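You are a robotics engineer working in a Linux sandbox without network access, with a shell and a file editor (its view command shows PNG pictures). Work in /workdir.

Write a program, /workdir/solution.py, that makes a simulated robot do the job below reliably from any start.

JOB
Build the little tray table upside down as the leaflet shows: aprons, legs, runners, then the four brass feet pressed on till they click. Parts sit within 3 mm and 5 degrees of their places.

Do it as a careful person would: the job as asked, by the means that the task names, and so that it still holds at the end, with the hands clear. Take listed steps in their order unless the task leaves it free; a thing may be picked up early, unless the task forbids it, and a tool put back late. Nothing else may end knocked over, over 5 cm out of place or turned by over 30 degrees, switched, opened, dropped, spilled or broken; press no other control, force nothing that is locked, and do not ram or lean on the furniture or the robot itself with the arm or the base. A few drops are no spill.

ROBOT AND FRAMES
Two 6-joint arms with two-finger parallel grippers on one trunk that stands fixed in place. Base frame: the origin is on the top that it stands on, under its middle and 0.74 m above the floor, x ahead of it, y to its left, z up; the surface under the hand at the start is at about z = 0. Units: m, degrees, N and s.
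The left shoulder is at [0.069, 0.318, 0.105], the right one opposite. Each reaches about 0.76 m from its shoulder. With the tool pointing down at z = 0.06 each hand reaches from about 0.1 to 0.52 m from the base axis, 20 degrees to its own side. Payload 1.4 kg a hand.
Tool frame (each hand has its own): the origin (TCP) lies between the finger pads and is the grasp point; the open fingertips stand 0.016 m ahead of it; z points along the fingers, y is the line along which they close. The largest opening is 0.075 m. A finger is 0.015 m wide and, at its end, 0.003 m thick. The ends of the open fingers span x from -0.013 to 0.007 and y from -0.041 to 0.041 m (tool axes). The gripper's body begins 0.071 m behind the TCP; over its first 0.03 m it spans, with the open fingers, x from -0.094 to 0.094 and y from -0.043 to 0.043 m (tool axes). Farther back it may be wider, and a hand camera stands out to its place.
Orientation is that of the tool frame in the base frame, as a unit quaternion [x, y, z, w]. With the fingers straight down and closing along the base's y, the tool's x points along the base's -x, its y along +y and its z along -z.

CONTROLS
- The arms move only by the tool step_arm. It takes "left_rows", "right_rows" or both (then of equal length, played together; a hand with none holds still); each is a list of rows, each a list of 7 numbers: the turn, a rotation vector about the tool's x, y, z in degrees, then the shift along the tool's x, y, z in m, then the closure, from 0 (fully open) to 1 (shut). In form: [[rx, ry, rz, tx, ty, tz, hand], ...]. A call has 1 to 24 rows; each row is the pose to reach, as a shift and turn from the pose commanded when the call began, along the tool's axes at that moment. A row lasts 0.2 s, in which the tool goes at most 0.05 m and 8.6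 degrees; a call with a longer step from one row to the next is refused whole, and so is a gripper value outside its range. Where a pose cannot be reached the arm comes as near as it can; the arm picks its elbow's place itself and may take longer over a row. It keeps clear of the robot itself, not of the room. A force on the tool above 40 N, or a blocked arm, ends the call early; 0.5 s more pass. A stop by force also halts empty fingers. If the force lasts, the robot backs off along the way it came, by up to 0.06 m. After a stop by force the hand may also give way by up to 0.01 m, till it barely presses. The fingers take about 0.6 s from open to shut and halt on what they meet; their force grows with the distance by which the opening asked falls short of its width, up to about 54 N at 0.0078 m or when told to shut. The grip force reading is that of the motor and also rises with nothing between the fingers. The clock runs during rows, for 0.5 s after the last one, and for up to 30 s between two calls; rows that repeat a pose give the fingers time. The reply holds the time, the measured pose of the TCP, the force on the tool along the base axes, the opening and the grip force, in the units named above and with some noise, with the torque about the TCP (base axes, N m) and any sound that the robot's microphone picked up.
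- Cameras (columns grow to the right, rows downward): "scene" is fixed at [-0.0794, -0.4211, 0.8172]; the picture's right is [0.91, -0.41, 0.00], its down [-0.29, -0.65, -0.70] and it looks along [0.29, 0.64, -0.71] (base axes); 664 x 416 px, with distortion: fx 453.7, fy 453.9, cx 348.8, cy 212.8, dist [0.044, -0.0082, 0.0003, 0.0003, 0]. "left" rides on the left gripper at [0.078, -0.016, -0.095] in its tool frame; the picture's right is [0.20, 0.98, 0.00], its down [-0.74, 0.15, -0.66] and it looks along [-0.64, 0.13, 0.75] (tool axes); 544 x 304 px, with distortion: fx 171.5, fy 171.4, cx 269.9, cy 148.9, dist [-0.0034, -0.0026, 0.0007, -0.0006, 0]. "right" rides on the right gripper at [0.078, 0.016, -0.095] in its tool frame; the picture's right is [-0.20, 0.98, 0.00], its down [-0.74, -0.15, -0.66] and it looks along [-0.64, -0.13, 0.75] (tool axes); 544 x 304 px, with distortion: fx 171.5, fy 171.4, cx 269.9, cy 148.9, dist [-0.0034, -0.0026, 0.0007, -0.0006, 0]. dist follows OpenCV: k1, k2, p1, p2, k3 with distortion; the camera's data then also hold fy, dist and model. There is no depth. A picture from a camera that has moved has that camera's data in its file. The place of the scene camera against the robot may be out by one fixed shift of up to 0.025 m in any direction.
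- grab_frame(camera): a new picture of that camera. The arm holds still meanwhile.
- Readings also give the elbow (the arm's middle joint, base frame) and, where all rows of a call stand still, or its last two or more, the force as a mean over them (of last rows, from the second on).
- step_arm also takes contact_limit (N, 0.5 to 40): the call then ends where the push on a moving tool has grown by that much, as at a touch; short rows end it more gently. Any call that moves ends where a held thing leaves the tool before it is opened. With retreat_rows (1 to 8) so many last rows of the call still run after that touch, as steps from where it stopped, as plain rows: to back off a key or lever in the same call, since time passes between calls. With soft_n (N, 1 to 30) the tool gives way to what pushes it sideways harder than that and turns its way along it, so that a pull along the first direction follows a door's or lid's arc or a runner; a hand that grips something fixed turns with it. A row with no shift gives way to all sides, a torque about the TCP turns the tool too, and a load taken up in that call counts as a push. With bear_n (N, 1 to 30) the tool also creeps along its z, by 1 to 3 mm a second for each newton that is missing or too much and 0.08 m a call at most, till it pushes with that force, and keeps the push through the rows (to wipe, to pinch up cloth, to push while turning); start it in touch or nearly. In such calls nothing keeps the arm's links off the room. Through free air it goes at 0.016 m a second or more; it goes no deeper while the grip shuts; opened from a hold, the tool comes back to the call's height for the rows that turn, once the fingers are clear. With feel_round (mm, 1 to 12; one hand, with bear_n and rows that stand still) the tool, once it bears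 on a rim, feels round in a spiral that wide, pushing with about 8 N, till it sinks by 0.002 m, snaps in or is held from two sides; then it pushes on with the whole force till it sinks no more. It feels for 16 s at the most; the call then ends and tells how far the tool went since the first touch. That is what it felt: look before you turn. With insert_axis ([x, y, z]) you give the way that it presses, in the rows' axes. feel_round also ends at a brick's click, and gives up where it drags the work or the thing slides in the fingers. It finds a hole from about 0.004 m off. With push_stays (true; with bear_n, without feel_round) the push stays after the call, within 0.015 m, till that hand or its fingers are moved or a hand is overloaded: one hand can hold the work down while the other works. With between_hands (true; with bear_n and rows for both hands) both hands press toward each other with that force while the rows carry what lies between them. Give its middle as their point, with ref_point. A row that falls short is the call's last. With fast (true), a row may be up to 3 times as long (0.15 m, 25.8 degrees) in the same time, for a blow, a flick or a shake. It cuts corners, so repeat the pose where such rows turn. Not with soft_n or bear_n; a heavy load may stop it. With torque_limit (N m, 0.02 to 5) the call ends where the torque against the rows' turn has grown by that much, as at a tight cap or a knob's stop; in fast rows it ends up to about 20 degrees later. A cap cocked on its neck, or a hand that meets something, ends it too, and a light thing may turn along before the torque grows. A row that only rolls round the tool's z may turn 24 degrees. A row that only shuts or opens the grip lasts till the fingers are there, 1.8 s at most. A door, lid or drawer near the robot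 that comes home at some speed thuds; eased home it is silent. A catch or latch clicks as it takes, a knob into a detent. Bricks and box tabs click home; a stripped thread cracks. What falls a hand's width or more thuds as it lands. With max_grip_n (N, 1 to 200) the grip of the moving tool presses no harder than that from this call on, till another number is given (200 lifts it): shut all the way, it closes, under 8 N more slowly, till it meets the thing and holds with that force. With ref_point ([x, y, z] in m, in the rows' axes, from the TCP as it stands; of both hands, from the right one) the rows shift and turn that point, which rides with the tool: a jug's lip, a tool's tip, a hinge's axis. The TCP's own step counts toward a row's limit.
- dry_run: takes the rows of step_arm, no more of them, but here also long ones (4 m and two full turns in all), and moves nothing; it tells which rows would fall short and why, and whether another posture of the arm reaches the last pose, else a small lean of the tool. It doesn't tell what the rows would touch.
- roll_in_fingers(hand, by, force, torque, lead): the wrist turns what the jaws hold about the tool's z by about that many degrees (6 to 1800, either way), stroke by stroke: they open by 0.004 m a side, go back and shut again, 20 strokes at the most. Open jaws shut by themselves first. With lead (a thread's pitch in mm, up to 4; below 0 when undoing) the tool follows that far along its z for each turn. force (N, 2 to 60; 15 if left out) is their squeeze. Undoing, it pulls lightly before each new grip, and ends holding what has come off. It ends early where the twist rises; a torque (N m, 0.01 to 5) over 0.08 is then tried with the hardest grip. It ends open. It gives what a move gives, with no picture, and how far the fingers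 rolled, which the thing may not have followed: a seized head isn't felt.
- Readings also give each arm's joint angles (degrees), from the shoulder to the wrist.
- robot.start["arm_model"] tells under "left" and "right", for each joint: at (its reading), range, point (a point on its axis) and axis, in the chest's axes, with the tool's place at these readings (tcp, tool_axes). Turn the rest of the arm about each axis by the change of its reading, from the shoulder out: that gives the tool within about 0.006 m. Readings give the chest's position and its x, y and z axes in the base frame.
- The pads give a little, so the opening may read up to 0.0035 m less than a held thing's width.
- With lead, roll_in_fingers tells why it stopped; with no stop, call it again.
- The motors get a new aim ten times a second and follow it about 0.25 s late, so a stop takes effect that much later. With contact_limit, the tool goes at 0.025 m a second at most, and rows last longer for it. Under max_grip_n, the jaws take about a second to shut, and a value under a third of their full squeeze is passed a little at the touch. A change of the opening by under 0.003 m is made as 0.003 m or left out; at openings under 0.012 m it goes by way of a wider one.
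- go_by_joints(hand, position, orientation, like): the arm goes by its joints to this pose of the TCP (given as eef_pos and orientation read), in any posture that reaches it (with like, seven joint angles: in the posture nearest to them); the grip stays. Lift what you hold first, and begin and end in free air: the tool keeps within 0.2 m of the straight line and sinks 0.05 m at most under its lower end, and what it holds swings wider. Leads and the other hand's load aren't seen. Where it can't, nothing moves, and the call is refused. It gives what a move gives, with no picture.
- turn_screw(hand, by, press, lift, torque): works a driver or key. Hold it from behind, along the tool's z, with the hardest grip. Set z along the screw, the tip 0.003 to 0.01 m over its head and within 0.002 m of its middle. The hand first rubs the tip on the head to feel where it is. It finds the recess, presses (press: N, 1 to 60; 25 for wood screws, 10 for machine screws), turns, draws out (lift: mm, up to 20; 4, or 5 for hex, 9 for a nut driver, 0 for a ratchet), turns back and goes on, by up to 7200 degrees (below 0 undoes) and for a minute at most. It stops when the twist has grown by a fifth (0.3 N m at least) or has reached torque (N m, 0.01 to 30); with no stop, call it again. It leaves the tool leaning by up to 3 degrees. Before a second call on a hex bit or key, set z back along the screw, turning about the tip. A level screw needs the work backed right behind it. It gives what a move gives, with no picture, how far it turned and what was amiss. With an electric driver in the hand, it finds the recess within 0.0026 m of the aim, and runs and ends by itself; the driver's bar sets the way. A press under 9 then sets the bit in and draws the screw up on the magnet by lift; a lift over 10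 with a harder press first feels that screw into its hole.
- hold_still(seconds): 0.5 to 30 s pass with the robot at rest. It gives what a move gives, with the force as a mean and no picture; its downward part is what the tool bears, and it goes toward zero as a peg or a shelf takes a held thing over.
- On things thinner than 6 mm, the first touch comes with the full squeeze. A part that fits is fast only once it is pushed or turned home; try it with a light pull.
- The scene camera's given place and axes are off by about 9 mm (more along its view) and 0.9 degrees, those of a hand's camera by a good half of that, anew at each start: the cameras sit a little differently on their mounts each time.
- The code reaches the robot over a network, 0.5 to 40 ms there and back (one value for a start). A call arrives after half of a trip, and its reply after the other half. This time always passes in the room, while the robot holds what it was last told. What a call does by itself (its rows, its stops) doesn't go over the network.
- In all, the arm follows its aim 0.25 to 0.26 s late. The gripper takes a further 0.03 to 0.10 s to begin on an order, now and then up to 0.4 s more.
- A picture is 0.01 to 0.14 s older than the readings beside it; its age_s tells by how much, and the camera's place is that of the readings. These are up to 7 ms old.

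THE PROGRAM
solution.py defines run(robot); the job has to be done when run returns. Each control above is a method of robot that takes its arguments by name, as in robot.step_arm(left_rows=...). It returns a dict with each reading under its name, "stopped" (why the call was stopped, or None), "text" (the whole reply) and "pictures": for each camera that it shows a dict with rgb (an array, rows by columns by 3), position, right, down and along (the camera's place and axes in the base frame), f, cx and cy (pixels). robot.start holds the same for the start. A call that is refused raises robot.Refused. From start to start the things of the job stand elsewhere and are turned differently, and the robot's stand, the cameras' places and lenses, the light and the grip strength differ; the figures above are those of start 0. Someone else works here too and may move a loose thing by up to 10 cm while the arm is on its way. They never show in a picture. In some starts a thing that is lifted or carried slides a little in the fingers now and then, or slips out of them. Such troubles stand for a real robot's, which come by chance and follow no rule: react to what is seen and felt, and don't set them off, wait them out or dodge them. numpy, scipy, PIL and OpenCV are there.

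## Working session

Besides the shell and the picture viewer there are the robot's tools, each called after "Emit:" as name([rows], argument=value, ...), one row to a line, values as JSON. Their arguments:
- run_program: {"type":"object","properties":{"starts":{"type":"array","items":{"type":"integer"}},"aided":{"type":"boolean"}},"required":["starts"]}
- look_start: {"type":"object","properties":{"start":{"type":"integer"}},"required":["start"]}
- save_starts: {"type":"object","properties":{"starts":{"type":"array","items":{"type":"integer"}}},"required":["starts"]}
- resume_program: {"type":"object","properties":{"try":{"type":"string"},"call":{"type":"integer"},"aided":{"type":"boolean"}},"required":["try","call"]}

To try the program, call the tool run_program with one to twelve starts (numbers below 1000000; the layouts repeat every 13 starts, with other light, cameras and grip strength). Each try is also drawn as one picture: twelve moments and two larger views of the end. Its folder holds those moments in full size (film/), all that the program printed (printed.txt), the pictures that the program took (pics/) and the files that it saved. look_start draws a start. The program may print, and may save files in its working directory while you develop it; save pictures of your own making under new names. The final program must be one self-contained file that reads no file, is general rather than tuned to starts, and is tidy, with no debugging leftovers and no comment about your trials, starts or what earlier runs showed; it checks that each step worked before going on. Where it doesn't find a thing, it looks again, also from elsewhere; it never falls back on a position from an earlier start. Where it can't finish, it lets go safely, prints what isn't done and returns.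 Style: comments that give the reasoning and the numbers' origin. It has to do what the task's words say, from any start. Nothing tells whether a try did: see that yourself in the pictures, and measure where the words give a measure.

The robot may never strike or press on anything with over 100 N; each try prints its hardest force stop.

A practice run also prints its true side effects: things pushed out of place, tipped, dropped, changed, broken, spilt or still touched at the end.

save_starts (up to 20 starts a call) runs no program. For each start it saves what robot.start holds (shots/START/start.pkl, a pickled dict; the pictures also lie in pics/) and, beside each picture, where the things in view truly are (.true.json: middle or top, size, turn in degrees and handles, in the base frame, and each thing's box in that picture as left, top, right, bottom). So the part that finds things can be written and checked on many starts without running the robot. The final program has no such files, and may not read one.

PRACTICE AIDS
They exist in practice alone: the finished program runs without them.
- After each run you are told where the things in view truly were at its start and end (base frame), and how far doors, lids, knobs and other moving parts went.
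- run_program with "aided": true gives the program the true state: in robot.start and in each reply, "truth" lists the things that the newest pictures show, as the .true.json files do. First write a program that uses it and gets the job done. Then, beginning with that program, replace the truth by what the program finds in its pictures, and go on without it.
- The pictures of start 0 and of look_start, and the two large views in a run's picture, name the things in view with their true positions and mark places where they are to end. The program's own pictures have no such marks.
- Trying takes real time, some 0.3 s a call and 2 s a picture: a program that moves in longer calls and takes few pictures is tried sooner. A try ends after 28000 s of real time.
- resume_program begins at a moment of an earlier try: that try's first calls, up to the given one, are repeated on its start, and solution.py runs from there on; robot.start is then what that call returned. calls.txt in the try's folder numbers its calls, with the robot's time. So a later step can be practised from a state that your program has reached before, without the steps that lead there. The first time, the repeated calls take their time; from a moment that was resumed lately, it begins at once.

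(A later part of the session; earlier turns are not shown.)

```bash
cd /workdir; cat src/e_motion.py src/g_plan.py
```

```text
# -------------------------------------------------------------------------------------- motion

FULL_WIDTH, FINGERTIP = 0.075, 0.016
# How far a joint may stand from its aim before its motor overcomes the friction.
STICTION = np.array([0.2, 0.33, 0.5, 0.4, 0.35, 0.3]) * DEG
STIFFNESS = np.array([80, 80, 80, 10, 10, 10])      # N m/rad: force readings against how far the joints give


class Trouble(Exception):
    """A step didn't work."""


def tool_pose(heading, tilt):
    """Fingers down, the camera looking toward heading, and the fingers leaning that way by tilt."""
    return turn(Z, heading) @ turn(Y, -np.asarray(tilt)) @ FINGERS_DOWN


def gripper_balls(width):
    """Balls (centre and radius, tool frame) that fill the fingers, the gripper's body and its camera."""
    balls = [(x, y, -85, 22) for x in (-72, -45, -15) for y in (-24, 0, 24)]
    balls += [(x, y, -93, 22) for x in (15, 45, 74) for y in (-21, 21)]
    balls += [(-44, 0, -130, 50), (20, 0, -130, 35), (80, 0, -118, 40)]
    for z in (14.4, 8, 1, -7, -16, -27, -40, -56):
        radius = np.interp(z, (-48, -12, 16), (12, 4, 1.5))
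        front, back = 6 - radius, np.interp(z, (-69, 16), (-83, -6)) + radius
        for x in np.linspace(front, back, 2 + int((front - back) / max(7, 2.5 * radius))):
            balls += [(x, side * (width / 2 / MM + radius), z, radius) for side in (1, -1)]
    return np.array(balls) * MM


def shape_balls(shape):
    """Balls that fill a part, in its own frame."""
    balls = []
    for centre, half in shape.boxes:
        radius = min(half)
        axes = [np.linspace(radius - h, h - radius, 1 + int(np.ceil((h - radius) / 0.007))) for h in half]
        balls += [(*point, 1.2 * radius) for point in carry(centre, grid(*axes))]
    return np.array(balls)


def placed(T, balls):
    centres = carry(T, balls[:, :3])
    return np.concatenate([centres, np.broadcast_to(balls[:, 3:], centres.shape[:-1] + (1,))], -1)


def clearance(obstacles, balls):
    """From each obstacle (first axis) to the nearest ball of each set."""
    return (obstacles.distance(balls[..., :3]) - balls[..., 3]).min(-1)


LINK_BALLS = {1: np.array([(0, 0, z, 0.045) for z in (0.13, 0.2, 0.264)]),
              2: np.array([(x, 0, 0.06, 0.04) for x in (0.06, 0.12, 0.18, 0.245)]),
              3: np.array([(0, 0, -0.05, 0.045)])}


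# The robot stops short where these balls of the gripper would meet its columns, their foot plates
# or the pole, each taken as a rod with a radius (mapped with dry_run, good to about 1 cm).
GUARDS = np.array([(-23, 0, -47, 82), (92, 0, -85, 34)]) * MM
TRUNK = Boxes([(shift(0.06, y), (0, 0, 0.095)) for y in (0.3, -0.3)]
              + [(shift(0.07, y), (0, 0.082, 0.061)) for y in (0.3, -0.3)] + [(shift(), (0, 0, 0.2))])
TRUNK_RADII = np.array([0.044, 0.044, 0, 0, 0.03])


def straight(start, goal, count):
    """So many poses along the straight way from start to goal, the goal included."""
    change = twist(inv(start) @ goal)
    return np.array([start @ delta(change * (k + 1) / count) for k in range(count)])


class Arm(ArmModel):
    """One arm: what it was last told, what it reads, and the ways to move it."""

    def __init__(self, robot, side):
        self.robot, self.side, self.held, self.closure, self.snapped = robot, side, None, 0.0, False
        super().__init__(side, inv(self.read_pose(robot.start)) @ camera_pose(robot.start["pictures"][side]))
        self.read(robot.start)
        self.aim = self.sent = self.q
        self.sent_known, self.refused = False, np.zeros((0, 6))
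        self.lag, self.lag_looks = np.zeros(6), 0

    def read_pose(self, reply):
        T = shift(*reply[self.side + "_eef_pos"])
        T[:3, :3] = Rotation.from_quat(reply[self.side + "_orientation"]).as_matrix()
        return T

    def read(self, reply):
        self.q = solve(arm_base(self.side), self.read_pose(reply))
        self.width, self.reply = reply[self.side + "_width"], reply

    def commanded(self, q):
        return chain(arm_base(self.side), np.asarray(q))[-1]

    def rows(self, path, closure):
        """The rows of a call that runs through these joint aims."""
        changes = inv(self.commanded(self.sent)) @ self.commanded(path - self.lag)
        changes = [twist(T) / np.repeat([DEG, 1], 3) for T in changes]
        return {self.side + "_rows": [[*change.round(6).tolist(), float(closure)] for change in changes]}

    def play(self, path):
        """Run through these joint aims, one to a row.  Raises Trouble if the robot stops short."""
        for first in range(0, len(path), 20):       # 20 rows stay under half a turn
            aims = path[first:first + 20]
            self.read(self.robot.step_arm(**self.rows(aims, self.closure)))
            self.snapped |= any(sound in str(self.reply.get("heard")) for sound in ("snap", "click"))
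            self.aim, self.sent = aims[-1], aims[-1] - self.lag
            if self.reply["stopped"] or "out of reach" in self.reply["text"]:
                if not self.reply["stopped"]:
                    self.refused = np.vstack([self.refused, self.q])
                self.aim, self.sent, self.sent_known = self.q, self.q, False
                raise Trouble(f"the {self.side} arm stopped short ({self.reply['stopped'] or 'out of reach'})")

    def learn_lag(self):
        """Settled in free air, the arm rests up to a millimetre off its aim, and much the same nearby."""
        self.lag_looks += 1
        self.lag = self.lag + np.clip(self.q - self.sent - self.lag, -STICTION, STICTION) / (self.lag_looks + 0.3)

    def accepts(self, tool):
        """Close to the trunk, ask the robot whether it would go to this true pose, and remember a no."""
        q = self.joints_for(tool)
        if self.trunk_gaps(q).min() > 0.02:
            return True
        self.resync()
        above, inward = self.raised(q[0]), q + np.array([0, -0.4, 0.8, -0.4, 0, 0]) * DEG      # 3 mm to spare
        path = np.vstack([np.linspace(self.aim, above, 8), np.linspace(above, inward, 8)])
        if "fall short" not in self.robot.dry_run(**self.rows(path, self.closure))["text"]:
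            return True
        self.refused = np.vstack([self.refused, q])
        return False

    def resync(self):
        """Rows count from the commanded pose, which only an absolute move makes known."""
        if not self.sent_known:
            T = self.commanded(self.sent)
            self.read(self.robot.go_by_joints(hand=self.side, position=T[:3, 3].tolist(),
                                              orientation=Rotation.from_matrix(T[:3, :3]).as_quat().tolist(),
                                              like=self.reply[self.side + "_joint angles"]))
            self.sent_known = not self.reply["stopped"]

    def between(self, start, goal, stride):
        """Joint aims from start to goal, gently started and stopped, the tool going at most stride a row."""
        poses = self.commanded(np.linspace(start, goal, 9))
        steps = np.array([twist(inv(a) @ b) for a, b in zip(poses, poses[1:])])
        rows = 8 * max(norm(steps[:, 3:]).max() / stride, norm(steps[:, :3]).max() / (8 * DEG))
        speed = np.r_[0.5, np.ones(max(0, int(np.ceil(rows)) - 1)), 0.5]
        return start + (goal - start) * (np.cumsum(speed) / speed.sum())[:, None]

    def glide(self, waypoints, stride=0.04):
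        stops = [self.aim, *waypoints]
        self.play(np.vstack([self.between(a, b, stride) for a, b in zip(stops, stops[1:])]))

    def line(self, goal, stride=0.008):
        """Joint aims along the straight way from the present aim to a true pose of the tool."""
        start = self.tool(self.aim)
        change = twist(inv(start) @ goal)
        count = 1 + int(max(norm(change[3:]) / stride, norm(change[:3]) / (3 * DEG)))
        return np.array([self.joints_for(T) for T in straight(start, goal, count)])

    def shake(self, q):
        """A back-and-forth of each joint by its stiction, signed so that the fingertips move least."""
        frames = chain(arm_base(self.side), q)
        twists = adjoint(inv(frames[-1] @ shift(z=FINGERTIP))) @ joint_twists(frames)
        patterns = grid((1,), *[(1, -1)] * 5) * STICTION
        return patterns[norm(patterns @ twists[3:].T).argmin()]

    def settling(self, q, count=12):
        """A fading shake leaves each joint in the middle of its friction band: 0.4 mm off instead of 2."""
        k = np.arange(count + 1)
        return q + self.shake(q) * (4 * (1 - k / count) * (-1.0) ** k)[:, None]

    def go(self, goal, stride=0.008, settle=False):
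        path = self.line(goal, stride)
        if (self.slacks(path) < np.minimum(0, self.slacks(self.aim)) - 2 * DEG).any():
            raise Trouble("the way leaves the arm's range")
        self.play(np.vstack([path, self.settling(path[-1])]) if settle else path)

    def press(self, tool, point, newtons):
        """Press straight down on a point that the tool meets at this pose.

        Aiming lower would do it too, but the soft joints would then push aside nearly as hard.
        """
        q = self.joints_for(tool)
        twists = joint_twists(chain(self.base(), q + self.errors[self.OFFSET]))
        torques = twists.T @ np.r_[np.cross(point, -UP), -UP] * newtons
        self.play(np.linspace(self.aim, q + torques / STIFFNESS, 6)[1:])

    def grip(self, width):
        self.closure = 1 - width / FULL_WIDTH
        self.play(np.array([self.aim]))

    def trunk_gaps(self, q):
        return np.moveaxis(clearance(TRUNK, placed(self.commanded(q), GUARDS)), 0, -1) - TRUNK_RADII

    def slacks(self, q):
        """How far joint aims keep from each limit, in rad; a gap of 1 cm counts as a degree.

        The limits are the joints' ends, the trunk, the swing axis under the wrist, and refused aims.
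        """
        frames = chain(arm_base(self.side), q)
        gaps = np.concatenate([self.trunk_gaps(q) + 0.015, (inv(frames[0]) @ frames[-2])[..., X, 3:] - 0.04], -1)
        refused = np.abs(q[..., None, :] - self.refused).max(-1) - 3 * DEG
        return np.concatenate([q - LOWEST, HIGHEST - q, gaps * DEG / 0.01, refused], -1)

    def room(self, tools):
        """The least slack at true poses of the tool; the wrist must be in range truly as well as by its reading."""
        true = solve(self.base(), tools)
        return np.minimum(self.slacks(true - self.errors[self.OFFSET]).min(-1), (HIGHEST - np.abs(true))[..., 3:].min(-1))

    def leaning(self, tool):
        """This pose of the tool, its fingers leaning outward as far as the wrist needs to reach it."""
        out = tool[:3, 3] - self.base()[:3, 3]
        spot = shift(*tool[:3, 3]) @ turn(Z, np.arctan2(out[Y], out[X]))
        leans = spot @ turn(Y, -np.arange(0, 50) * DEG) @ inv(spot) @ tool
        room = self.room(leans)
        return leans[np.minimum(room, 0).argmax()]

    def balls(self, q, width=None, load=True):
        """The balls of arm, gripper and held part in the base frame, for joint aims q (... x 6)."""
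        frames = chain(self.base(), q + self.errors[self.OFFSET])
        balls = [placed(frames[k], LINK_BALLS[k]) for k in LINK_BALLS]
        balls.append(placed(frames[-1], gripper_balls(self.width if width is None else width)))
        if self.held and load:
            balls.append(placed(frames[-1] @ self.held.local, shape_balls(self.held.shape)))
        return np.concatenate(balls, -2)

    def raised(self, swing):
        """Drawn in and high, where the arm is in nobody's way."""
        return np.r_[swing, np.array([-28, 105, 68, 0, 0]) * DEG]

    def route(self, goal, obstacles, rng, margin=0.025):
        """Waypoints to the joint aim goal that keep a margin, which may shrink toward tight ends."""
        ends = np.array([self.aim, goal])
        tight, end_points = clearance(obstacles, self.balls(ends))[..., None], self.commanded(ends)[:, None, :3, 3]
        least = np.minimum(2 * DEG, self.slacks(ends).min(0)) - 0.2 * DEG

        def free(a, b):
            q = np.linspace(a, b, 3 + int(np.abs(b - a).max() / (2 * DEG)))
            away = norm(self.commanded(q)[:, :3, 3] - end_points)
            needed = np.minimum(margin, (tight - 0.002 + 0.15 * away).min(1))
            return (self.slacks(q) > least).all() and (clearance(obstacles, self.balls(q)) > needed).all()

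        if free(*ends):
            return [goal]
        # Grow a tree from each end, mostly upward and inward, until the two see each other.
        trees = [[[ends[0]]], [[goal]]]
        for attempt in range(600):
            mine, other = trees[attempt % 2], trees[1 - attempt % 2]
            path = mine[rng.integers(len(mine))] if rng.random() < 0.5 else mine[0]
            toward = self.raised(path[-1][0]) + rng.normal(0, 1, 6) * (15, 20, 20, 20, 20, 50) * DEG
            node = np.clip(path[-1] + (toward - path[-1]) * rng.uniform(0.15, 1), LOWEST + 3 * DEG, HIGHEST - 3 * DEG)
            if free(path[-1], node):
                mine.append(path + [node])
                for back in sorted(other, key=lambda p: np.abs(p[-1] - node).max())[:3]:
                    if free(node, back[-1]):
                        way = (mine[-1] + back[::-1])[::1 - 2 * (attempt % 2)]
                        k = 1
                        while k < len(way) - 1:
                            if free(way[k - 1], way[k + 1]):
                                del way[k]
                            else:
                                k += 1
                        return way[1:]
        raise Trouble("no free way")


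# ------------------------------------------------------------------------------------ planning

TILTS = np.arange(-25, 31, 5) * DEG     # forward, the camera sinks; backward, the fingers' backs do
TIP_HALF = 0.006                        # half the width of a fingertip


class Kind:
    """How the parts of one shape are held and where they go.

    places are poses in the top's frame; entry is how far above its place a part first meets the
    work.  grasps holds tool poses in the part's frame, a row for each turn that leaves the part
    looking the same.  The best grasp is the first of offsets, which leaves the near end in sight.
    """

    def __init__(self, shape, places, entry, thickness, tip_height, offsets=(0,), headings=(0,), turns=2):
        self.shape, self.places, self.entry, self.thickness = shape, places, entry, thickness
        self.tip_height, half = tip_height, shape.boxes[0][1]
        self.corners = grid((half[X], -half[X]), (half[Y], -half[Y]), (0,))
        self.turns = turn(Z, np.arange(turns) * 2 * np.pi / turns)
        offset, heading, tilt = grid(offsets, np.multiply(headings, DEG), TILTS).T
        if shape is LEG:        # the pads' middle goes between the two beads of the shaft
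            grasps = shift(z=tip_height + FINGERTIP) @ tool_pose(heading, tilt)
        else:                   # the lower corner of the fingertips stays at tip_height
            grasps = (shift(-offset, 0, tip_height + TIP_HALF * np.abs(np.sin(tilt)))
                      @ tool_pose(heading, tilt) @ shift(z=-FINGERTIP))
        self.grasps = self.turns[:, None] @ grasps
        self.dislike = (((tilt + 5 * DEG) / (30 * DEG)) ** 2 + np.abs(offset - offsets[0]) / 0.02
                        + 0.7 * np.sin(heading) ** 2)
        # Neighbouring aprons stand 14 mm apart, so the fingers go down only 4 mm from a part.
        self.opening = thickness + (0.008 if thickness < 0.01 else 0.012)


def kinds():
    """The leaflet's steps in their order."""
    floor, across = TOP_HEIGHT - GROOVE_DEPTH, turn(Z, np.pi / 2)
    sides, (x, y) = np.array([1, -1]), grid((LEG_X, -LEG_X), (LEG_Y, -LEG_Y)).T
    runner_level = floor + LEG_SHOULDER
    peg = LEG_HEIGHT - LEG_SHOULDER
    return [
        Kind(LONG_APRON, shift(0, sides * LEG_Y, floor), GROOVE_DEPTH, 0.008, 0.0115, (0.042, 0.06, 0.02)),
        Kind(SHORT_APRON, shift(sides * SHORT_APRON_X, 0, floor) @ across, GROOVE_DEPTH, 0.008, 0.0115, (0, 0.02, 0.036, -0.02)),
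        Kind(LEG, shift(x, y, floor), APRON_HEIGHT, 0.018, 0.0575, headings=range(0, 180, 15)),
        Kind(RUNNER, shift(sides * LEG_X, 0, runner_level) @ across, peg, 0.024, 0.002, (0.016, 0.035, -0.01)),
        Kind(FOOT, shift(x, y, runner_level + RUNNER_HEIGHT), peg - RUNNER_HEIGHT, 0.018, 0.0025, turns=24)]


def strain(arm, tools, lift, width, obstacles):
    """The cost of working at these tool poses and lift above them: endless if out of reach or blocked."""
    both = np.stack([tools, shift(z=lift) @ tools])
    room, cost = arm.room(both).min(0), np.full(tools.shape[:-2], np.inf)
    reached = room > 0
    if reached.any():
        balls = arm.balls(solve(arm.base(), both[:, reached]) - arm.errors[arm.OFFSET], width, load=False)
        balls[..., 3] *= np.where(balls[..., 3] > 0.02, 1.2, 1)      # the bulk is less well known than the tips
        gap = clearance(obstacles.near(balls, 0.03), balls).min((0, 1), initial=0.03)
        cost[reached] = np.where(gap > 0, 3 * np.exp(-gap / 0.003) + 3 * np.exp(-room[reached] / (3 * DEG)), np.inf)
    return cost


class Move:
    """Which arm takes which part with which grasp, and where to: a place in the top, or a spot on the bench."""

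    def __init__(self, cost, arm, part, grasp, goal, final, last_tool):
        self.cost, self.arm, self.part, self.grasp, self.goal, self.final = cost, arm, part, grasp, goal, final
        self.tools = [last_tool] if arm.held else [part.pose @ grasp, last_tool]
```

```bash
cd /workdir; cat src/f_finding.py; cat dev/x2.py dev/fake.py dev/p1.py
```

```text
# -------------------------------------------------------------------------------- finding things

def silhouette(view, boxes):
    """The pixels that these boxes (base frame) cover in a view."""
    covered, into, nearest = np.zeros_like(view.open), inv(view.arm.camera(view.q)[0]), 0.02
    for pose, half in boxes:
        corners = carry(into @ pose, grid((1, -1), (1, -1), (1, -1)) * half)
        ahead, behind = corners[corners[:, 2] > nearest], corners[corners[:, 2] <= nearest, None]
        cuts = behind + (ahead - behind) * (nearest - behind[..., 2:]) / (ahead - behind)[..., 2:]
        if len(ahead):
            pixels = view.project(np.vstack([ahead, *cuts]))
            cv2.fillConvexPoly(covered, cv2.convexHull((pixels * 16).astype(np.int32)), 1, shift=4)
    return covered > 0


def bench_colour(views):
    """The median colour of the work area in these views, most of which is bare bench and trays."""
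    points, colours = grid(np.arange(0.08, 0.46, 0.01), np.arange(-0.55, 0.55, 0.01), (0,)), []
    for view in views:
        seen = carry(inv(view.arm.camera(view.q)[0]), points)
        pixels = view.project(seen)
        colours.append(view.colours(pixels[None])[0, view.shows(pixels) & (seen[:, 2] > 0.03)])
    return np.median(chroma(np.vstack(colours)), 0)


def tint_cover(view, thing, counted=True):
    """The sum of the thing's own tint over its silhouette, and the number of those pixels."""
    inside = silhouette(view, thing.boxes()) & (view.open > 0) & counted
    return np.array([view.tints[inside, thing.shape.tint].sum(), inside.sum()])


class Search:
    """How a shape is looked for: the heights of the layers, its turns, its likely height and the doubt left."""

    def __init__(self, heights, yaws, rest, degrees, millimetres, least_share=0.35):
        self.heights, self.yaws, self.rest = heights, np.array(yaws) * DEG, rest
        self.cov, self.least_share = spread(degrees, millimetres), least_share


# Parts stand on the bench or 5 mm higher in a tray, and a runner may lie askew on a tray's rim.
# Brass mirrors its surroundings, so only a small share of a foot shows its tint.
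HALF_TURN = range(0, 180, 4)
SEARCHES = {
    TOP: Search((0.018,), HALF_TURN, 0, (0, 0, 4), (12, 12, 0.1)),
    LEAFLET: Search((0.005,), range(-130, -49, 4), 0, (0, 0, 3), (12, 12, 0.1), 0.1),
    BASKET: Search((0.02,), range(0, 90, 10), 0, 1, 1),
    LONG_APRON: Search((0.022,), HALF_TURN, 0.004, (0.3, 0.3, 2), (7, 5, 2.5)),
    SHORT_APRON: Search((0.022,), HALF_TURN, 0.004, (0.3, 0.3, 3), (7, 5, 2.5)),
    RUNNER: Search((0.018,), HALF_TURN, 0.008, (12, 3, 2), (6, 5, 7)),
    LEG: Search((0.03, 0.06, 0.09), (0,), 0.004, (0.3, 0.3, 12), (7, 7, 2.5)),
    FOOT: Search((0.012,), (0,), 0.003, (0.5, 0.5, 0), (5, 5, 2.5), 0.08)}
KNOWN_TURN = spread((0.3, 0.3, 1.2), (4, 4, 2.5))


class Trial:
    """A guess at a thing, fitted to a survey's views, but not yet believed."""

    def __init__(self, survey, shape, pose, hinted=False):
        self.shape, self.hinted = shape, hinted
        self.cov = KNOWN_TURN if hinted else SEARCHES[shape].cov
        with survey.scene.tentatively():
            thing = survey.scene.add(shape, pose, self.cov)
            self.quality = survey.measure(thing) if len(shape.sharp) else 1.0
            self.pose = thing.pose

    def score(self, survey):
        """Tint over root area is a matched filter: greatest for the true shape, whatever the contrast."""
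        tint, area = survey.cover(Thing(self.shape, self.pose))
        self.share = tint / area
        if tint < SEARCHES[self.shape].least_share * area or not (self.hinted or survey.vacant(self.shape, self.pose)):
            return 0.0
        return (1.2 if self.hinted else 1) * self.quality * tint / np.sqrt(area)


def clearness(trial):
    return trial.quality


class Survey:
    """Finds things in a set of views.

    The views are laid over each other as seen from above; what stands at the height of such a layer
    is sharp in it.  The likely spots are then tried by fitting the shape in the nearest views.
    """

    CELL = 2 * MM
    POINTS = (grid(range(320), range(-460, 460), (0,)) * CELL).reshape(320, -1, 3).astype(np.float32)

    def __init__(self, scene, views):
        self.scene, self.views = scene, views

    def layer(self, height, picture):
        """The mean over the views of picture(view), near and steep views counting most."""
        total, weights = 0.0, 0.02
        for view in self.views:
            camera = view.arm.camera(view.q)[0]
            seen = carry((inv(camera) @ shift(z=height)).astype(np.float32), self.POINTS)
            pixels = view.project(seen).astype(np.float32)
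            weight = view.shows(pixels) * (seen[..., 2] > 0.03) * (camera[Z, 3] - height) * 0.09 / norm(seen) ** 3
            total = total + weight * cv2.remap(picture(view), pixels, None, cv2.INTER_LINEAR)
            weights = weights + weight
        return (total / weights).astype(np.float32)

    def unexplained(self, view, tint, but=None):
        """The pixels that no known thing of this tint covers, nor the leaflet with its drawings."""
        return ~silhouette(view, [box for thing in self.scene.things for box in thing.boxes()
                                  if thing is not but and thing.shape.tint in (tint, PAPER)])

    def cover(self, thing):
        return sum(tint_cover(view, thing, self.unexplained(view, thing.shape.tint, but=thing))
                   for view in self.views) + (0, 20)

    def likely(self, shape, count):
        """The poses at which the shape's footprint is most filled with its tint, and the ground round it least."""
        search, (half_x, half_y, _) = SEARCHES[shape], shape.boxes[0][1]
        layer = np.min([self.layer(height, lambda view: view.tints[..., shape.tint] * self.unexplained(view, shape.tint))
                        for height in search.heights], 0)
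        margin = 0.012 + 0.1 * half_y
        cells = int((np.hypot(half_x, half_y) + margin) / self.CELL)
        side, answers = np.arange(-cells, cells + 1) * self.CELL, []
        for yaw in search.yaws:
            beyond = np.abs(carry(turn(Z, -yaw), grid(side, side, (0,))))[:, :2] - (half_x, half_y)
            beyond = beyond.max(1).reshape(len(side), -1)
            inside, around = beyond <= 0, (beyond > 0.3 * margin) & (beyond < margin)
            answers.append(cv2.filter2D(layer, -1, inside / inside.sum() - around / around.sum(),
                                        borderType=cv2.BORDER_CONSTANT))
        best, which, poses = np.max(answers, 0), np.argmax(answers, 0), []
        while len(poses) < count and best.max() > 0.2 * search.least_share:
            at = np.unravel_index(best.argmax(), best.shape)
            pose = shift(*self.POINTS[at][:2], search.rest) @ turn(Z, search.yaws[which[at]])
            best[(np.abs(carry(inv(pose), self.POINTS))[..., :2] < (half_x + margin, half_y + margin)).all(-1)] = 0
            # What doesn't fit on the bench there may lie on the top.
            poses += [pose for pose in (pose, shift(z=TOP_HEIGHT) @ pose) if self.vacant(shape, pose, 0.004)][:1]
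        return poses

    def vacant(self, shape, pose, depth=0.0):
        """Whether the shape's core could stand there, at most so deep in a known thing."""
        boxes = Boxes([box for thing in self.scene.things for box in thing.boxes()])
        return boxes.distance(carry(pose, shape_balls(shape)[:, :3])).min(initial=1) > 0.002 - depth

    def measure(self, thing):
        """Fit the thing in the views that show it best.  Gives the mean quality of the fits."""
        def sight(view):
            expected = self.scene.expect(view, thing)[0]
            return (len(Outline(view, thing.shape, expected, self.scene.hiders(view, thing)))
                    / (norm(expected[:3, 3]) + 0.1) ** 2)

        # The top is large and sharp: it is what the arms' errors are learned from.
        count, quality = (10, 0.6) if thing.shape is TOP else (4, 0.25)
        fits = []
        for view in sorted(self.views, key=sight, reverse=True)[:count]:
            self.scene.begin(view)
            fits.append(self.scene.observe(view, thing, quality=quality))
        return np.average([fit.quality * fit.good for fit in fits], weights=[fit.points + 1 for fit in fits])

    def best_trial(self, shape, pose):
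        trial = Trial(self, shape, pose)
        if shape is LEG:        # first the turn of the square block, then which way its slot runs
            trial = max(trial, *(Trial(self, shape, pose @ turn(Z, yaw * DEG)) for yaw in (30, 60)), key=clearness)
            trial = max(trial, Trial(self, shape, trial.pose @ turn(Z, np.pi / 2)), key=clearness)
        return trial

    def accept(self, shape, pose, cov):
        thing = self.scene.add(shape, pose, cov)
        if shape.tint in (DARK_WOOD, LIGHT_WOOD, BRASS):
            self.measure(thing)
        return thing

    def find(self, wanted, hints=()):
        """Add so many things of each shape to the scene, the clearest first.  The hints are tried too.

        Each thing found takes its pixels out of the search, which lets fainter ones stand out in the next round.
        """
        wanted, found = dict(wanted), []
        trials = [Trial(self, hint.shape, hint.pose, hinted=True) for hint in hints if wanted.get(hint.shape)]
        for least_quality in (0.48, 0.3):
            trials += [self.best_trial(shape, pose) for shape, count in wanted.items() if count
                       for pose in self.likely(shape, 2 * count + 1)]
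            while True:
                scores = {trial: trial.score(self) for trial in trials
                          if wanted[trial.shape] and trial.quality > least_quality}
                best = max(scores, key=scores.get, default=None)
                if not scores.get(best):
                    break
                note("found", best.shape.name, best.pose[:3, 3] / MM, best.quality, best.share, scores[best], best.hinted)
                found.append(self.accept(best.shape, best.pose, best.cov))
                wanted[best.shape] -= 1
        return found

    def square_up(self, legs):
        """Legs in a row straddle the rail, so their slots run along the row."""
        for count in range(len(legs), 2, -1):
            for row in itertools.combinations(legs, count):
                spots = np.array([leg.pose[:2, 3] for leg in row])
                _, (_, across), ((x, y), _) = np.linalg.svd(spots - spots.mean(0), full_matrices=False)
                if across < 0.005:
                    for leg in row:
                        self.scene.remove(leg)
                        self.accept(LEG, shift(*leg.pose[:3, 3]) @ turn(Z, np.arctan2(y, x)), KNOWN_TURN)
                    return

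    def roughness(self):
        """Where the bench shows fine detail in all views alike, as the rims of the trays do, from 0 to 1."""
        def detail(view):
            light = chroma(view.rgb)[..., 2]
            return np.clip(light - cv2.GaussianBlur(light, (0, 0), 5), -0.3, 0.3)

        # The grain of the bench stays under 0.03.
        rough = ramp(cv2.GaussianBlur(np.abs(self.layer(0.008, detail)), (0, 0), 2), 0.025, 0.1)

        def at(points):
            cells = np.rint((points - self.POINTS[0, 0]) / self.CELL).astype(int)
            return rough[cells[..., X].clip(0, len(rough) - 1), cells[..., Y].clip(0, rough.shape[1] - 1)]

        return at


KIND={'tray table top':TOP,'long apron':LONG_APRON,'short apron':SHORT_APRON,'foot runner':RUNNER,'forked leg':LEG,'brass foot':FOOT}
def truepose(t,sign=1):
    return shift(*t['centre'])@turn(Z,t['yaw']*DEG)@turn(Y,sign*t.get('tilt',0)*DEG)@shift(z=-t['size'][2]/2)
def aided_survey(J):
    V=[];T={}
    def snap(a):
        v=J.view(a);V.append(v)
        for t in REC.truth:
            if not any(o['name']==t['name'] and norm(np.subtract(o['centre'],t['centre']))<.004 for o in T.values()):T[len(T)]=t
        return v
    for a in J.arms:
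        a.glide([a.raised(a.q[0])]);a.resync();J.travel(a,a.raised(SIDES[a.side]*70*DEG),.125)
        J.scene.observe(snap(a),Thing(fingers_shape(.075),np.eye(4),a));a.grip(.004)
    for a in J.arms:
        s=SIDES[a.side]
        for r,z,tilt,azs in((.17,.18,12,range(75,-76,-50)),(.29,.18,16,range(-62,76,33))):
            for i,az in enumerate(azs):
                q=solve(a.base(),shift(.06,.3*s)@turn(Z,az*s*DEG)@shift(r,0,z)@tool_pose(0,tilt*DEG))
                q[5]=(-1)**i*30*DEG*s;q[4]=(-1)**i*-8*DEG*s
                J.travel(a,q,.125);snap(a)
        J.park(a)
    for v in V:v.mask_gripper()
    S=J.scene;T=list(T.values())
    J.top=S.add(TOP,truepose([t for t in T if t['name']=='tray table top'][0]),spread((.01,.01,1),(2,2,.1)))
    def vis(v,t):
        e,_=S.expect(v,t);return len(Outline(v,t.shape,e,S.hiders(v,t)))/(norm(e[:3,3])+.1)**2
    V.sort(key=lambda v:-vis(v,J.top))
    for v in V:
        if vis(v,J.top)>400:S.begin(v);S.observe(v,J.top,quality=.6)
    for t in T:
        if t['name'] in KIND and KIND[t['name']] is not TOP:
            best=[]
            for sign in ((1,-1) if t['tilt'] else (1,)):
                p=S.add(KIND[t['name']],truepose(t,sign),spread((1,1,1),(3,3,1)));vs=sorted(V,key=lambda v:-vis(v,p))[:4]
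                best.append((np.mean([S.fit(v,p).quality for v in vs]),sign));S.remove(p)
            P=truepose(t,max(best)[1]);lv=t['name']!='foot runner'
            if lv:P[2,3]=round(P[2,3]/.005)*.005
            p=S.add(KIND[t['name']],P,spread((.1,.1,1),(3,3,.2)) if lv else spread((1,1,1),(3,3,1)))
            for v in sorted(V,key=lambda v:-vis(v,p))[:3]:S.begin(v);S.observe(v,p)
    for t in T:
        if 'leaflet' in t['name']:
            P=shift(*t['centre'][:2])@turn(Z,t['yaw']*DEG)
            J.leaflet=[(P@shift(0,0,0)@shift(y=-.0965)@turn(X,-20*DEG)@shift(0,.04,.141),(.21,.04,.141))]
    note('surveyed',[t['name'] for t in T if t['name'] not in KIND],len(S.things))
def run(robot):
    robot=record(robot);J=Job(robot);aided_survey(J);robot.verbose=True
    try:J.build()
    except Trouble:traceback.print_exc(file=LOG);print('TROUBLE',__import__('sys').exc_info()[1])
    robot.grab_frame(camera='scene')
# kinematic stand-in, to catch programming errors before a run
from lib import *
class Fake:
    class Refused(Exception):pass
    def __init__(s,n):
        s.start=pickle.load(open(f'/workdir/shots/{n}/start.pkl','rb'));s.T={h:read(s.start,h) for h in SIDES};s.w={h:.075 for h in SIDES};s.t=0;s.rows=0
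    def reply(s):
        r=dict(s.start);r['stopped']=None;r['clock']=s.t
        for h in SIDES:r[h+'_eef_pos']=s.T[h][:3,3].tolist();r[h+'_orientation']=Rotation.from_matrix(s.T[h][:3,:3]).as_quat().tolist();r[h+'_width']=s.w[h]
        return r
    def step_arm(s,**k):
        for h in SIDES:
            if h+'_rows' in k:
                R=k[h+'_rows'];assert len(R)<=24;P=s.T[h]
                for r in R:
                    T=s.T[h]@delta(np.array(r[:6])*np.repeat([DEG,1],3));d=twist(inv(P)@T);assert norm(d[:3])<8.6*DEG and norm(d[3:])<.05,d;P=T
                s.T[h]=P;s.w[h]=.075*(1-R[-1][6]);s.t+=.2*len(R)+.5
        return s.reply()
    def dry_run(s,**k):print('dry');return dict(text='ok')
    def go_by_joints(s,**k):return s.reply()
    def grab_frame(s,camera):
        if camera!='scene':print(camera,s.T[camera][:3,3],solve(arm_base(camera),s.T[camera]).__truediv__(DEG).round())
        return dict(pictures=s.start['pictures'])
if __name__=='__main__':
    os.chdir('/tmp');exec(open('/workdir/dev/rec.py').read());exec(open('/workdir/dev/'+sys.argv[1]).read());t=time.time();run(Fake(int(sys.argv[2])));print(time.time()-t)
# the planner alone, on true poses
from fake import *
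import json
def note(*a):pass
import lib;lib.note=note
def world(n):
    J=Job(Fake(n));r=f'008_start{n+13}'
    if os.path.exists(f'../runs/{r}/log.pkl'):T=alltruth(loadlog(r))
    else:
        T=[]
        for f in glob.glob(f'../shots/{n}/pics/*.true.json'):
            for t in json.load(open(f))['things']:
                if not any(o['name']==t['name'] and norm(np.subtract(o['centre'],t['centre']))<.004 for o in T):T.append(t)
    for t in T:
        if t['name'] in KIND:
            th=J.scene.add(KIND[t['name']],truepose(t),spread(1,1))
            if th.shape is TOP:J.top=th
        if 'leaflet' in t['name']:
            P=shift(*t['centre'][:2])@turn(Z,t['yaw']*DEG)
            J.leaflet=[(P@shift(y=-.0965)@turn(X,-20*DEG)@shift(0,.04,.141),(.21,.04,.141))]
    return J
if __name__=='__main__':
  for n in map(int,sys.argv[1:]):
    J=world(n);t0=time.time();out=[]
    try:
      for kind in J.kinds:
        while J.free_places(kind):
            m=J.choose(kind);g=m.grasp
            tilt=np.degrees(np.arcsin(-g[2,0]));out.append('%s%s %s%.1f t%d'%(kind.shape.name[:2],'' if m.final else '*',m.arm.side[0],m.cost,round(tilt)))
            m.part.parent,m.part.local=J.top if m.final else None,m.goal
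    except Trouble as e:out.append(str(e))
    print(n,round(time.time()-t0),' | '.join(out))
```

```bash
cd /workdir; sed -n 1,270p src/h_work.py
```

```text
# ------------------------------------------------------------------------------------- the job

NUDGE = spread((0, 0, 3), (3, 3, 0))                # a part on the bench that isn't quite where it was seen
TOP_NUDGE = spread((0, 0, 1), (2, 2, 0))
LEAN = spread((0.25, 0.25, 0), (0.2, 0.2, 0))       # a leg has play in its pocket: about 0.5 mm at the peg
HOVER = 0.003
TALLEST = 0.125                                     # a leg on its rail; the hands stay above it while they search

# Rings of viewpoints round each arm's base: radii to try, the tool's tilt and spin, and the swings.
INNER_RINGS = (((0.17,), 12, 30, range(75, -76, -50)), ((0.29,), 16, 30, range(-62, 76, 33)))
OUTER_RING = (((0.4, 0.36, 0.32), 8, 85, range(-45, 56, 25)),)


class Lost(Trouble):
    """A thing isn't where it was."""


class Job:
    def __init__(self, robot):
        self.robot, self.rng, self.kinds = robot, np.random.default_rng(0), kinds()
        self.arms = [Arm(robot, side) for side in SIDES]
        self.scene, self.top, self.roughness = Scene(self.arms), None, None
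        self.surveys = self.setbacks = 0
        self.regrasp, self.bad_spots = False, []

    # What is where

    def other(self, arm):
        return self.arms[arm is self.arms[0]]

    def parts(self, shape, parent):
        return [thing for thing in self.scene.things if thing.shape is shape and thing.parent is parent]

    def free_places(self, kind):
        taken = [part.local[:3, 3] for part in self.parts(kind.shape, self.top)] if self.top else []
        return [place for place in kind.places if all(norm(place[:3, 3] - spot) > 0.02 for spot in taken)]

    def obstacles(self, *skip):
        """The bench, the pole and the arms' feet, and all things but these."""
        boxes = [(shift(z=-1), (2, 2, 1)), (shift(), (0.025, 0.025, 1)), (shift(), (0.05, 0.05, 0.08))]
        boxes += [(arm.base() @ shift(z=-0.05), (0.04, 0.04, 0.07)) for arm in self.arms]
        return boxes + [box for thing in self.scene.things if thing not in skip for box in thing.boxes()]

    def surroundings(self, arm, floor):
        """What a travelling arm keeps away from: also the other arm, and all below the floor's height."""
        other = self.other(arm)
        boxes = [(shift(*ball[:3]), [0.9 * ball[3]] * 3) for ball in other.balls(other.q) if ball[3] > 0.02]
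        return Boxes(boxes + self.obstacles(arm.held) + [(shift(), (2, 2, floor))])

    # Getting about

    def travel(self, arm, aim, floor=0.04):
        """Go round everything to a joint aim; the usual floor clears the trays' rims and racks."""
        arm.resync()
        arm.lag, arm.lag_looks = np.zeros(6), 0
        arm.glide(arm.route(aim, self.surroundings(arm, floor), self.rng))

    def travel_to_first(self, arm, aims, floor=0.04):
        """Go to the first of these joint aims that is in range and well clear.  Tells whether there was one."""
        aims = np.array(aims)
        gaps = clearance(self.surroundings(arm, floor), arm.balls(aims)).min(0)
        usable = aims[(arm.slacks(aims).min(-1) > -0.5 * DEG) & (gaps > 0.015)]
        if len(usable):
            self.travel(arm, usable[0], floor)
        return len(usable) > 0

    def park(self, arm):
        aim = np.array([90 * SIDES[arm.side], -5, 80, 80, 0, 0]) * DEG
        if np.abs(arm.aim - aim).max() > 2 * DEG:
            self.travel(arm, aim, floor=0.075)

    def rise(self, arm, height):
        """Straight up, as far as that is in range without leaning, then on up."""
        goal, path = shift(z=height) @ arm.pose, straight(arm.pose, shift(z=height) @ arm.pose, 10)
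        upright = path[np.cumprod(arm.room(path) > -DEG) > 0]
        if 0 < len(upright) < len(path):
            arm.go(upright[-1])
        arm.go(goal if len(upright) == len(path) else arm.leaning(goal))

    # Looking

    def view(self, arm):
        view = View(self.robot.grab_frame(camera=arm.side)["pictures"][arm.side], arm, arm.width)
        arm.q = view.q
        return view

    def look(self, arm, measure_held=False):
        """Take a picture and measure the top in it, and whether the held part has slid.

        The held part always looks the same, so measuring it again and again would only pile up
        the errors of its model.
        """
        view = self.view(arm)
        view.mask_gripper()
        self.scene.begin(view)
        view.top_fit = self.scene.observe(view, self.top, TOP_NUDGE, quality=0.55)
        if arm.held:
            into = adjoint(inv(arm.held.local) @ self.pads(arm))
            slide = into @ spread((0.2, 4, 0.2), (2.5, 0.2, 3)) @ into.T
            if not self.scene.observe(view, arm.held, slide, only_moves=not measure_held).good:
                self.scene.observe(view, arm.held, 16 * slide, quality=0.5, only_moves=True)
        return view

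    def pads(self, arm):
        """The tool frame, turned about the line of closing till its z runs along the held part's."""
        x, _, z, _ = arm.held.local[:, Z]
        return turn(Y, np.arctan2(x, z))

    def look_from_aside(self, arm, part, tool):
        """Look from behind this pose of the tool and turned aside, which shows what a view along the part hides."""
        middle, aims = shift(*part.pose[:3, 3]), []
        for back in (0.06, 0.09, 0.13):
            both = [middle @ turn(Z, angle * DEG) @ inv(middle) @ tool @ shift(z=-back) for angle in (45, -45)]
            aims += sorted((arm.joints_for(arm.leaning(pose)) for pose in both), key=lambda aim: abs(aim[5]))
        self.travel_to_first(arm, aims)
        return self.look(arm)

    def check(self, view, part, move=NUDGE):
        """Measure a part in a view.  Raises Lost if neither its edges nor its colour are there."""
        fit = self.scene.observe(view, part, move, quality=0.3)
        tint, area = tint_cover(view, part)
        note("check", part.shape.name, fit.points, fit.quality, fit.good, tint / (area + 1), area)
        seen = tint >= SEARCHES[part.shape].least_share * area
        if area > 60 and not (seen or fit.good and fit.quality > 0.5):
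            raise Lost(f"a {part.shape.name} isn't where it was")
        return fit

    # Finding everything

    def wake(self):
        """Get both hands up, and measure how each camera sits by the look of its open fingers."""
        for arm in self.arms:
            self.rise(arm, 0.05)
            arm.glide([arm.raised(arm.q[0])])
            self.travel(arm, arm.raised(SIDES[arm.side] * 70 * DEG), TALLEST)
            self.scene.observe(self.view(arm), Thing(fingers_shape(FULL_WIDTH), np.eye(4), arm))

    def look_round(self, rings):
        """Views from rings round both arms; each survey after the first takes them from other places."""
        views = []
        for arm in self.arms:
            side, sign = SIDES[arm.side], (-1) ** self.surveys
            self.park(self.other(arm))
            if not arm.held:
                arm.grip(0.004)         # shut fingers hide less
            for radii, tilt, spin, swings in rings:
                for swing in np.array(swings) + self.rng.uniform(-15, 15) * (self.surveys > 0):
                    ring = arm_base(arm.side) @ turn(Z, side * swing * DEG) @ shift(radii, 0, 0.135 if arm.held else 0.075)
                    aims, sign = solve(arm.base(), ring @ tool_pose(0, tilt * DEG)), -sign
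                    aims[:, 3] = np.minimum(aims[:, 3], HIGHEST[3] - 2 * DEG)
                    aims[:, 4:] = sign * side * np.array([8, -spin]) * DEG
                    if self.travel_to_first(arm, aims, TALLEST):
                        views.append(self.view(arm))
                        views[-1].mask_gripper()
                        if arm.held:
                            views[-1].open[silhouette(views[-1], arm.held.boxes())] = 0
            self.park(arm)
            if arm.bench_colour is None:
                arm.bench_colour = bench_colour([view for view in views if view.arm is arm])
        return views

    def find_top(self, survey):
        """Find the top anew.  If it has been moved, what is already set in it moves along."""
        if self.top is None:
            self.top, = survey.find({TOP: 1}) or [None]
        else:
            old, self.top.local = self.top.local, shift(z=-1)       # out of the way of the search
            trials = [Trial(survey, TOP, pose) for pose in survey.likely(TOP, 1)]
            self.top.local = old
            for trial in trials:
                pose = min(trial.pose, trial.pose @ turn(Z, np.pi), key=lambda T: norm(twist(inv(old) @ T)[:3]))
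                change = twist(inv(old) @ pose)
                if trial.quality > 0.5 and (norm(change[3:]) > 0.008 or norm(change[:3]) > 2 * DEG):
                    self.top.local = pose
                    self.scene.attach(self.top, None, np.zeros((6, 6)), KNOWN_TURN * np.diag([0, 0, 1, 1, 1, 0]))
            self.scene.filter.loosen(self.top, TOP_NUDGE)
            survey.measure(self.top)
        if self.top is None:
            raise Lost("the top is nowhere to be seen")

    def take_stock(self):
        """Look the whole bench over and find all that is loose on it afresh."""
        survey = Survey(self.scene, self.look_round(INNER_RINGS))
        self.surveys += 1
        hints = [thing for thing in self.scene.things if thing.parent is None and thing is not self.top]
        for thing in hints:
            self.scene.remove(thing)
        self.find_top(survey)
        survey.find({LEAFLET: 1, BASKET: 1}, hints)
        survey.views += self.look_round(OUTER_RING)         # this one comes near the leaflet
        for part in [part for part in self.scene.things if part.parent is self.top and part.shape is not FOOT]:
            tint, area = survey.cover(part)
            if area > 300 and tint < 0.15 * area:
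                self.scene.remove(part)
        # A part that slipped from the fingers over its place may have fallen in.
        kind = self.next_kind()
        hints += [Thing(kind.shape, self.top.pose @ place) for place in self.free_places(kind) if self.surveys > 1]
        for tint in (LIGHT_WOOD, DARK_WOOD, BRASS):
            survey.find({kind.shape: len(kind.places) - sum(thing.shape is kind.shape for thing in self.scene.things)
                         for kind in self.kinds if kind.shape.tint == tint}, hints)
        survey.square_up([leg for leg in self.parts(LEG, None) if leg.pose[Z, 3] < 0.008])
        for part in self.parts(kind.shape, None):
            if kind.shape is not FOOT and self.seated(kind, part):
                self.scene.attach(part, self.top)
        self.roughness = survey.roughness()

    # Choosing the next move

    def next_kind(self):
        """The first of the leaflet's steps that isn't done."""
        return next((kind for kind in self.kinds if self.free_places(kind)), None)

    def choose(self, kind):
        """The easiest move for a part of this kind that the robot accepts."""
        while True:
            move = self.easiest(kind)
            if move.cost == np.inf:
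                raise Trouble(f"no {kind.shape.name} can be brought to its place")
            if all(move.arm.accepts(tool) for tool in move.tools):
                return move

    def easiest(self, kind):
        """A move into the table, or, if that is much harder, to a spot on the bench for a new grasp."""
        def costs(arm, pose, lift, skip=None, held=False):
            tools = pose @ (grasps if held else kind.grasps)
            cost = strain(arm, tools, lift, kind.opening, Boxes(self.obstacles(skip, *carried)))
            # After a setback chance has a say, so that the same thing isn't tried over and over.
            return cost + (0 if held and carried else kind.dislike) + self.setbacks * self.rng.random(cost.shape)

        def best(puts, frame, final):
            for (arm, part), take in takes.items():
                for goal, put in puts[arm]:
                    k = (take.min(0) + put.min(0)).argmin()
                    first, last = take[:, k].argmin(), put[:, k].argmin()
                    yield Move(take[first, k] + put[last, k], arm, part, grasps[first, k], goal @ kind.turns[last],
                               final, frame @ goal @ grasps[last, k])

        def into_table(arm, held):
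            return [(place, costs(arm, self.top.pose @ place, kind.entry + HOVER, held=held))
                    for place in self.free_places(kind)]

        carried = [arm.held for arm in self.arms if arm.held]
        if carried:
            grasps, takes = kind.turns[:, None] @ inv(carried[0].local), {(carried[0].parent, carried[0]): np.zeros((1, 1))}
        else:
            grasps = kind.grasps
            takes = {(arm, part): costs(arm, part.pose, 0.022, part) + self.under_fingertips(kind, part)
                     for arm in self.arms for part in self.parts(kind.shape, None)}
        if not takes:
            raise Lost(f"no {kind.shape.name} is in sight")
        arms = {arm for arm, _ in takes}
        moves = list(best({arm: into_table(arm, True) for arm in arms}, self.top.pose, True))
        for move in moves:
            move.cost += 50 * self.regrasp
        if min(move.cost for move in moves) > 6:
            puts, stops = {arm: into_table(arm, False) for arm in self.arms}, {arm: [] for arm in arms}
            for spot, doubt in self.spots(kind):
                there = {arm: costs(arm, spot, 0.022) for arm in self.arms}
                onward = min((there[arm].min(0) + put.min(0)).min() for arm in self.arms for _, put in puts[arm])
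                for arm in arms:
                    stops[arm].append((spot, (costs(arm, spot, 0.022, held=True) if carried else there[arm]) + onward + doubt + 2))
            moves += best(stops, np.eye(4), False)
        return min(moves, key=lambda move: move.cost)

    def under_fingertips(self, kind, part):
        """The cost of each grasp for bringing the fingertips down where a tray's rim may be."""
        if kind.tip_height > 0.01:
            return 0.0
        tips = grid((-TIP_HALF, 0, TIP_HALF), np.outer((1, -1), kind.opening / 2 + np.array([0.002, 0.006])).ravel(), (FINGERTIP,))
        return 3 * self.roughness(carry(part.pose @ kind.grasps, tips)).mean(-1)
```

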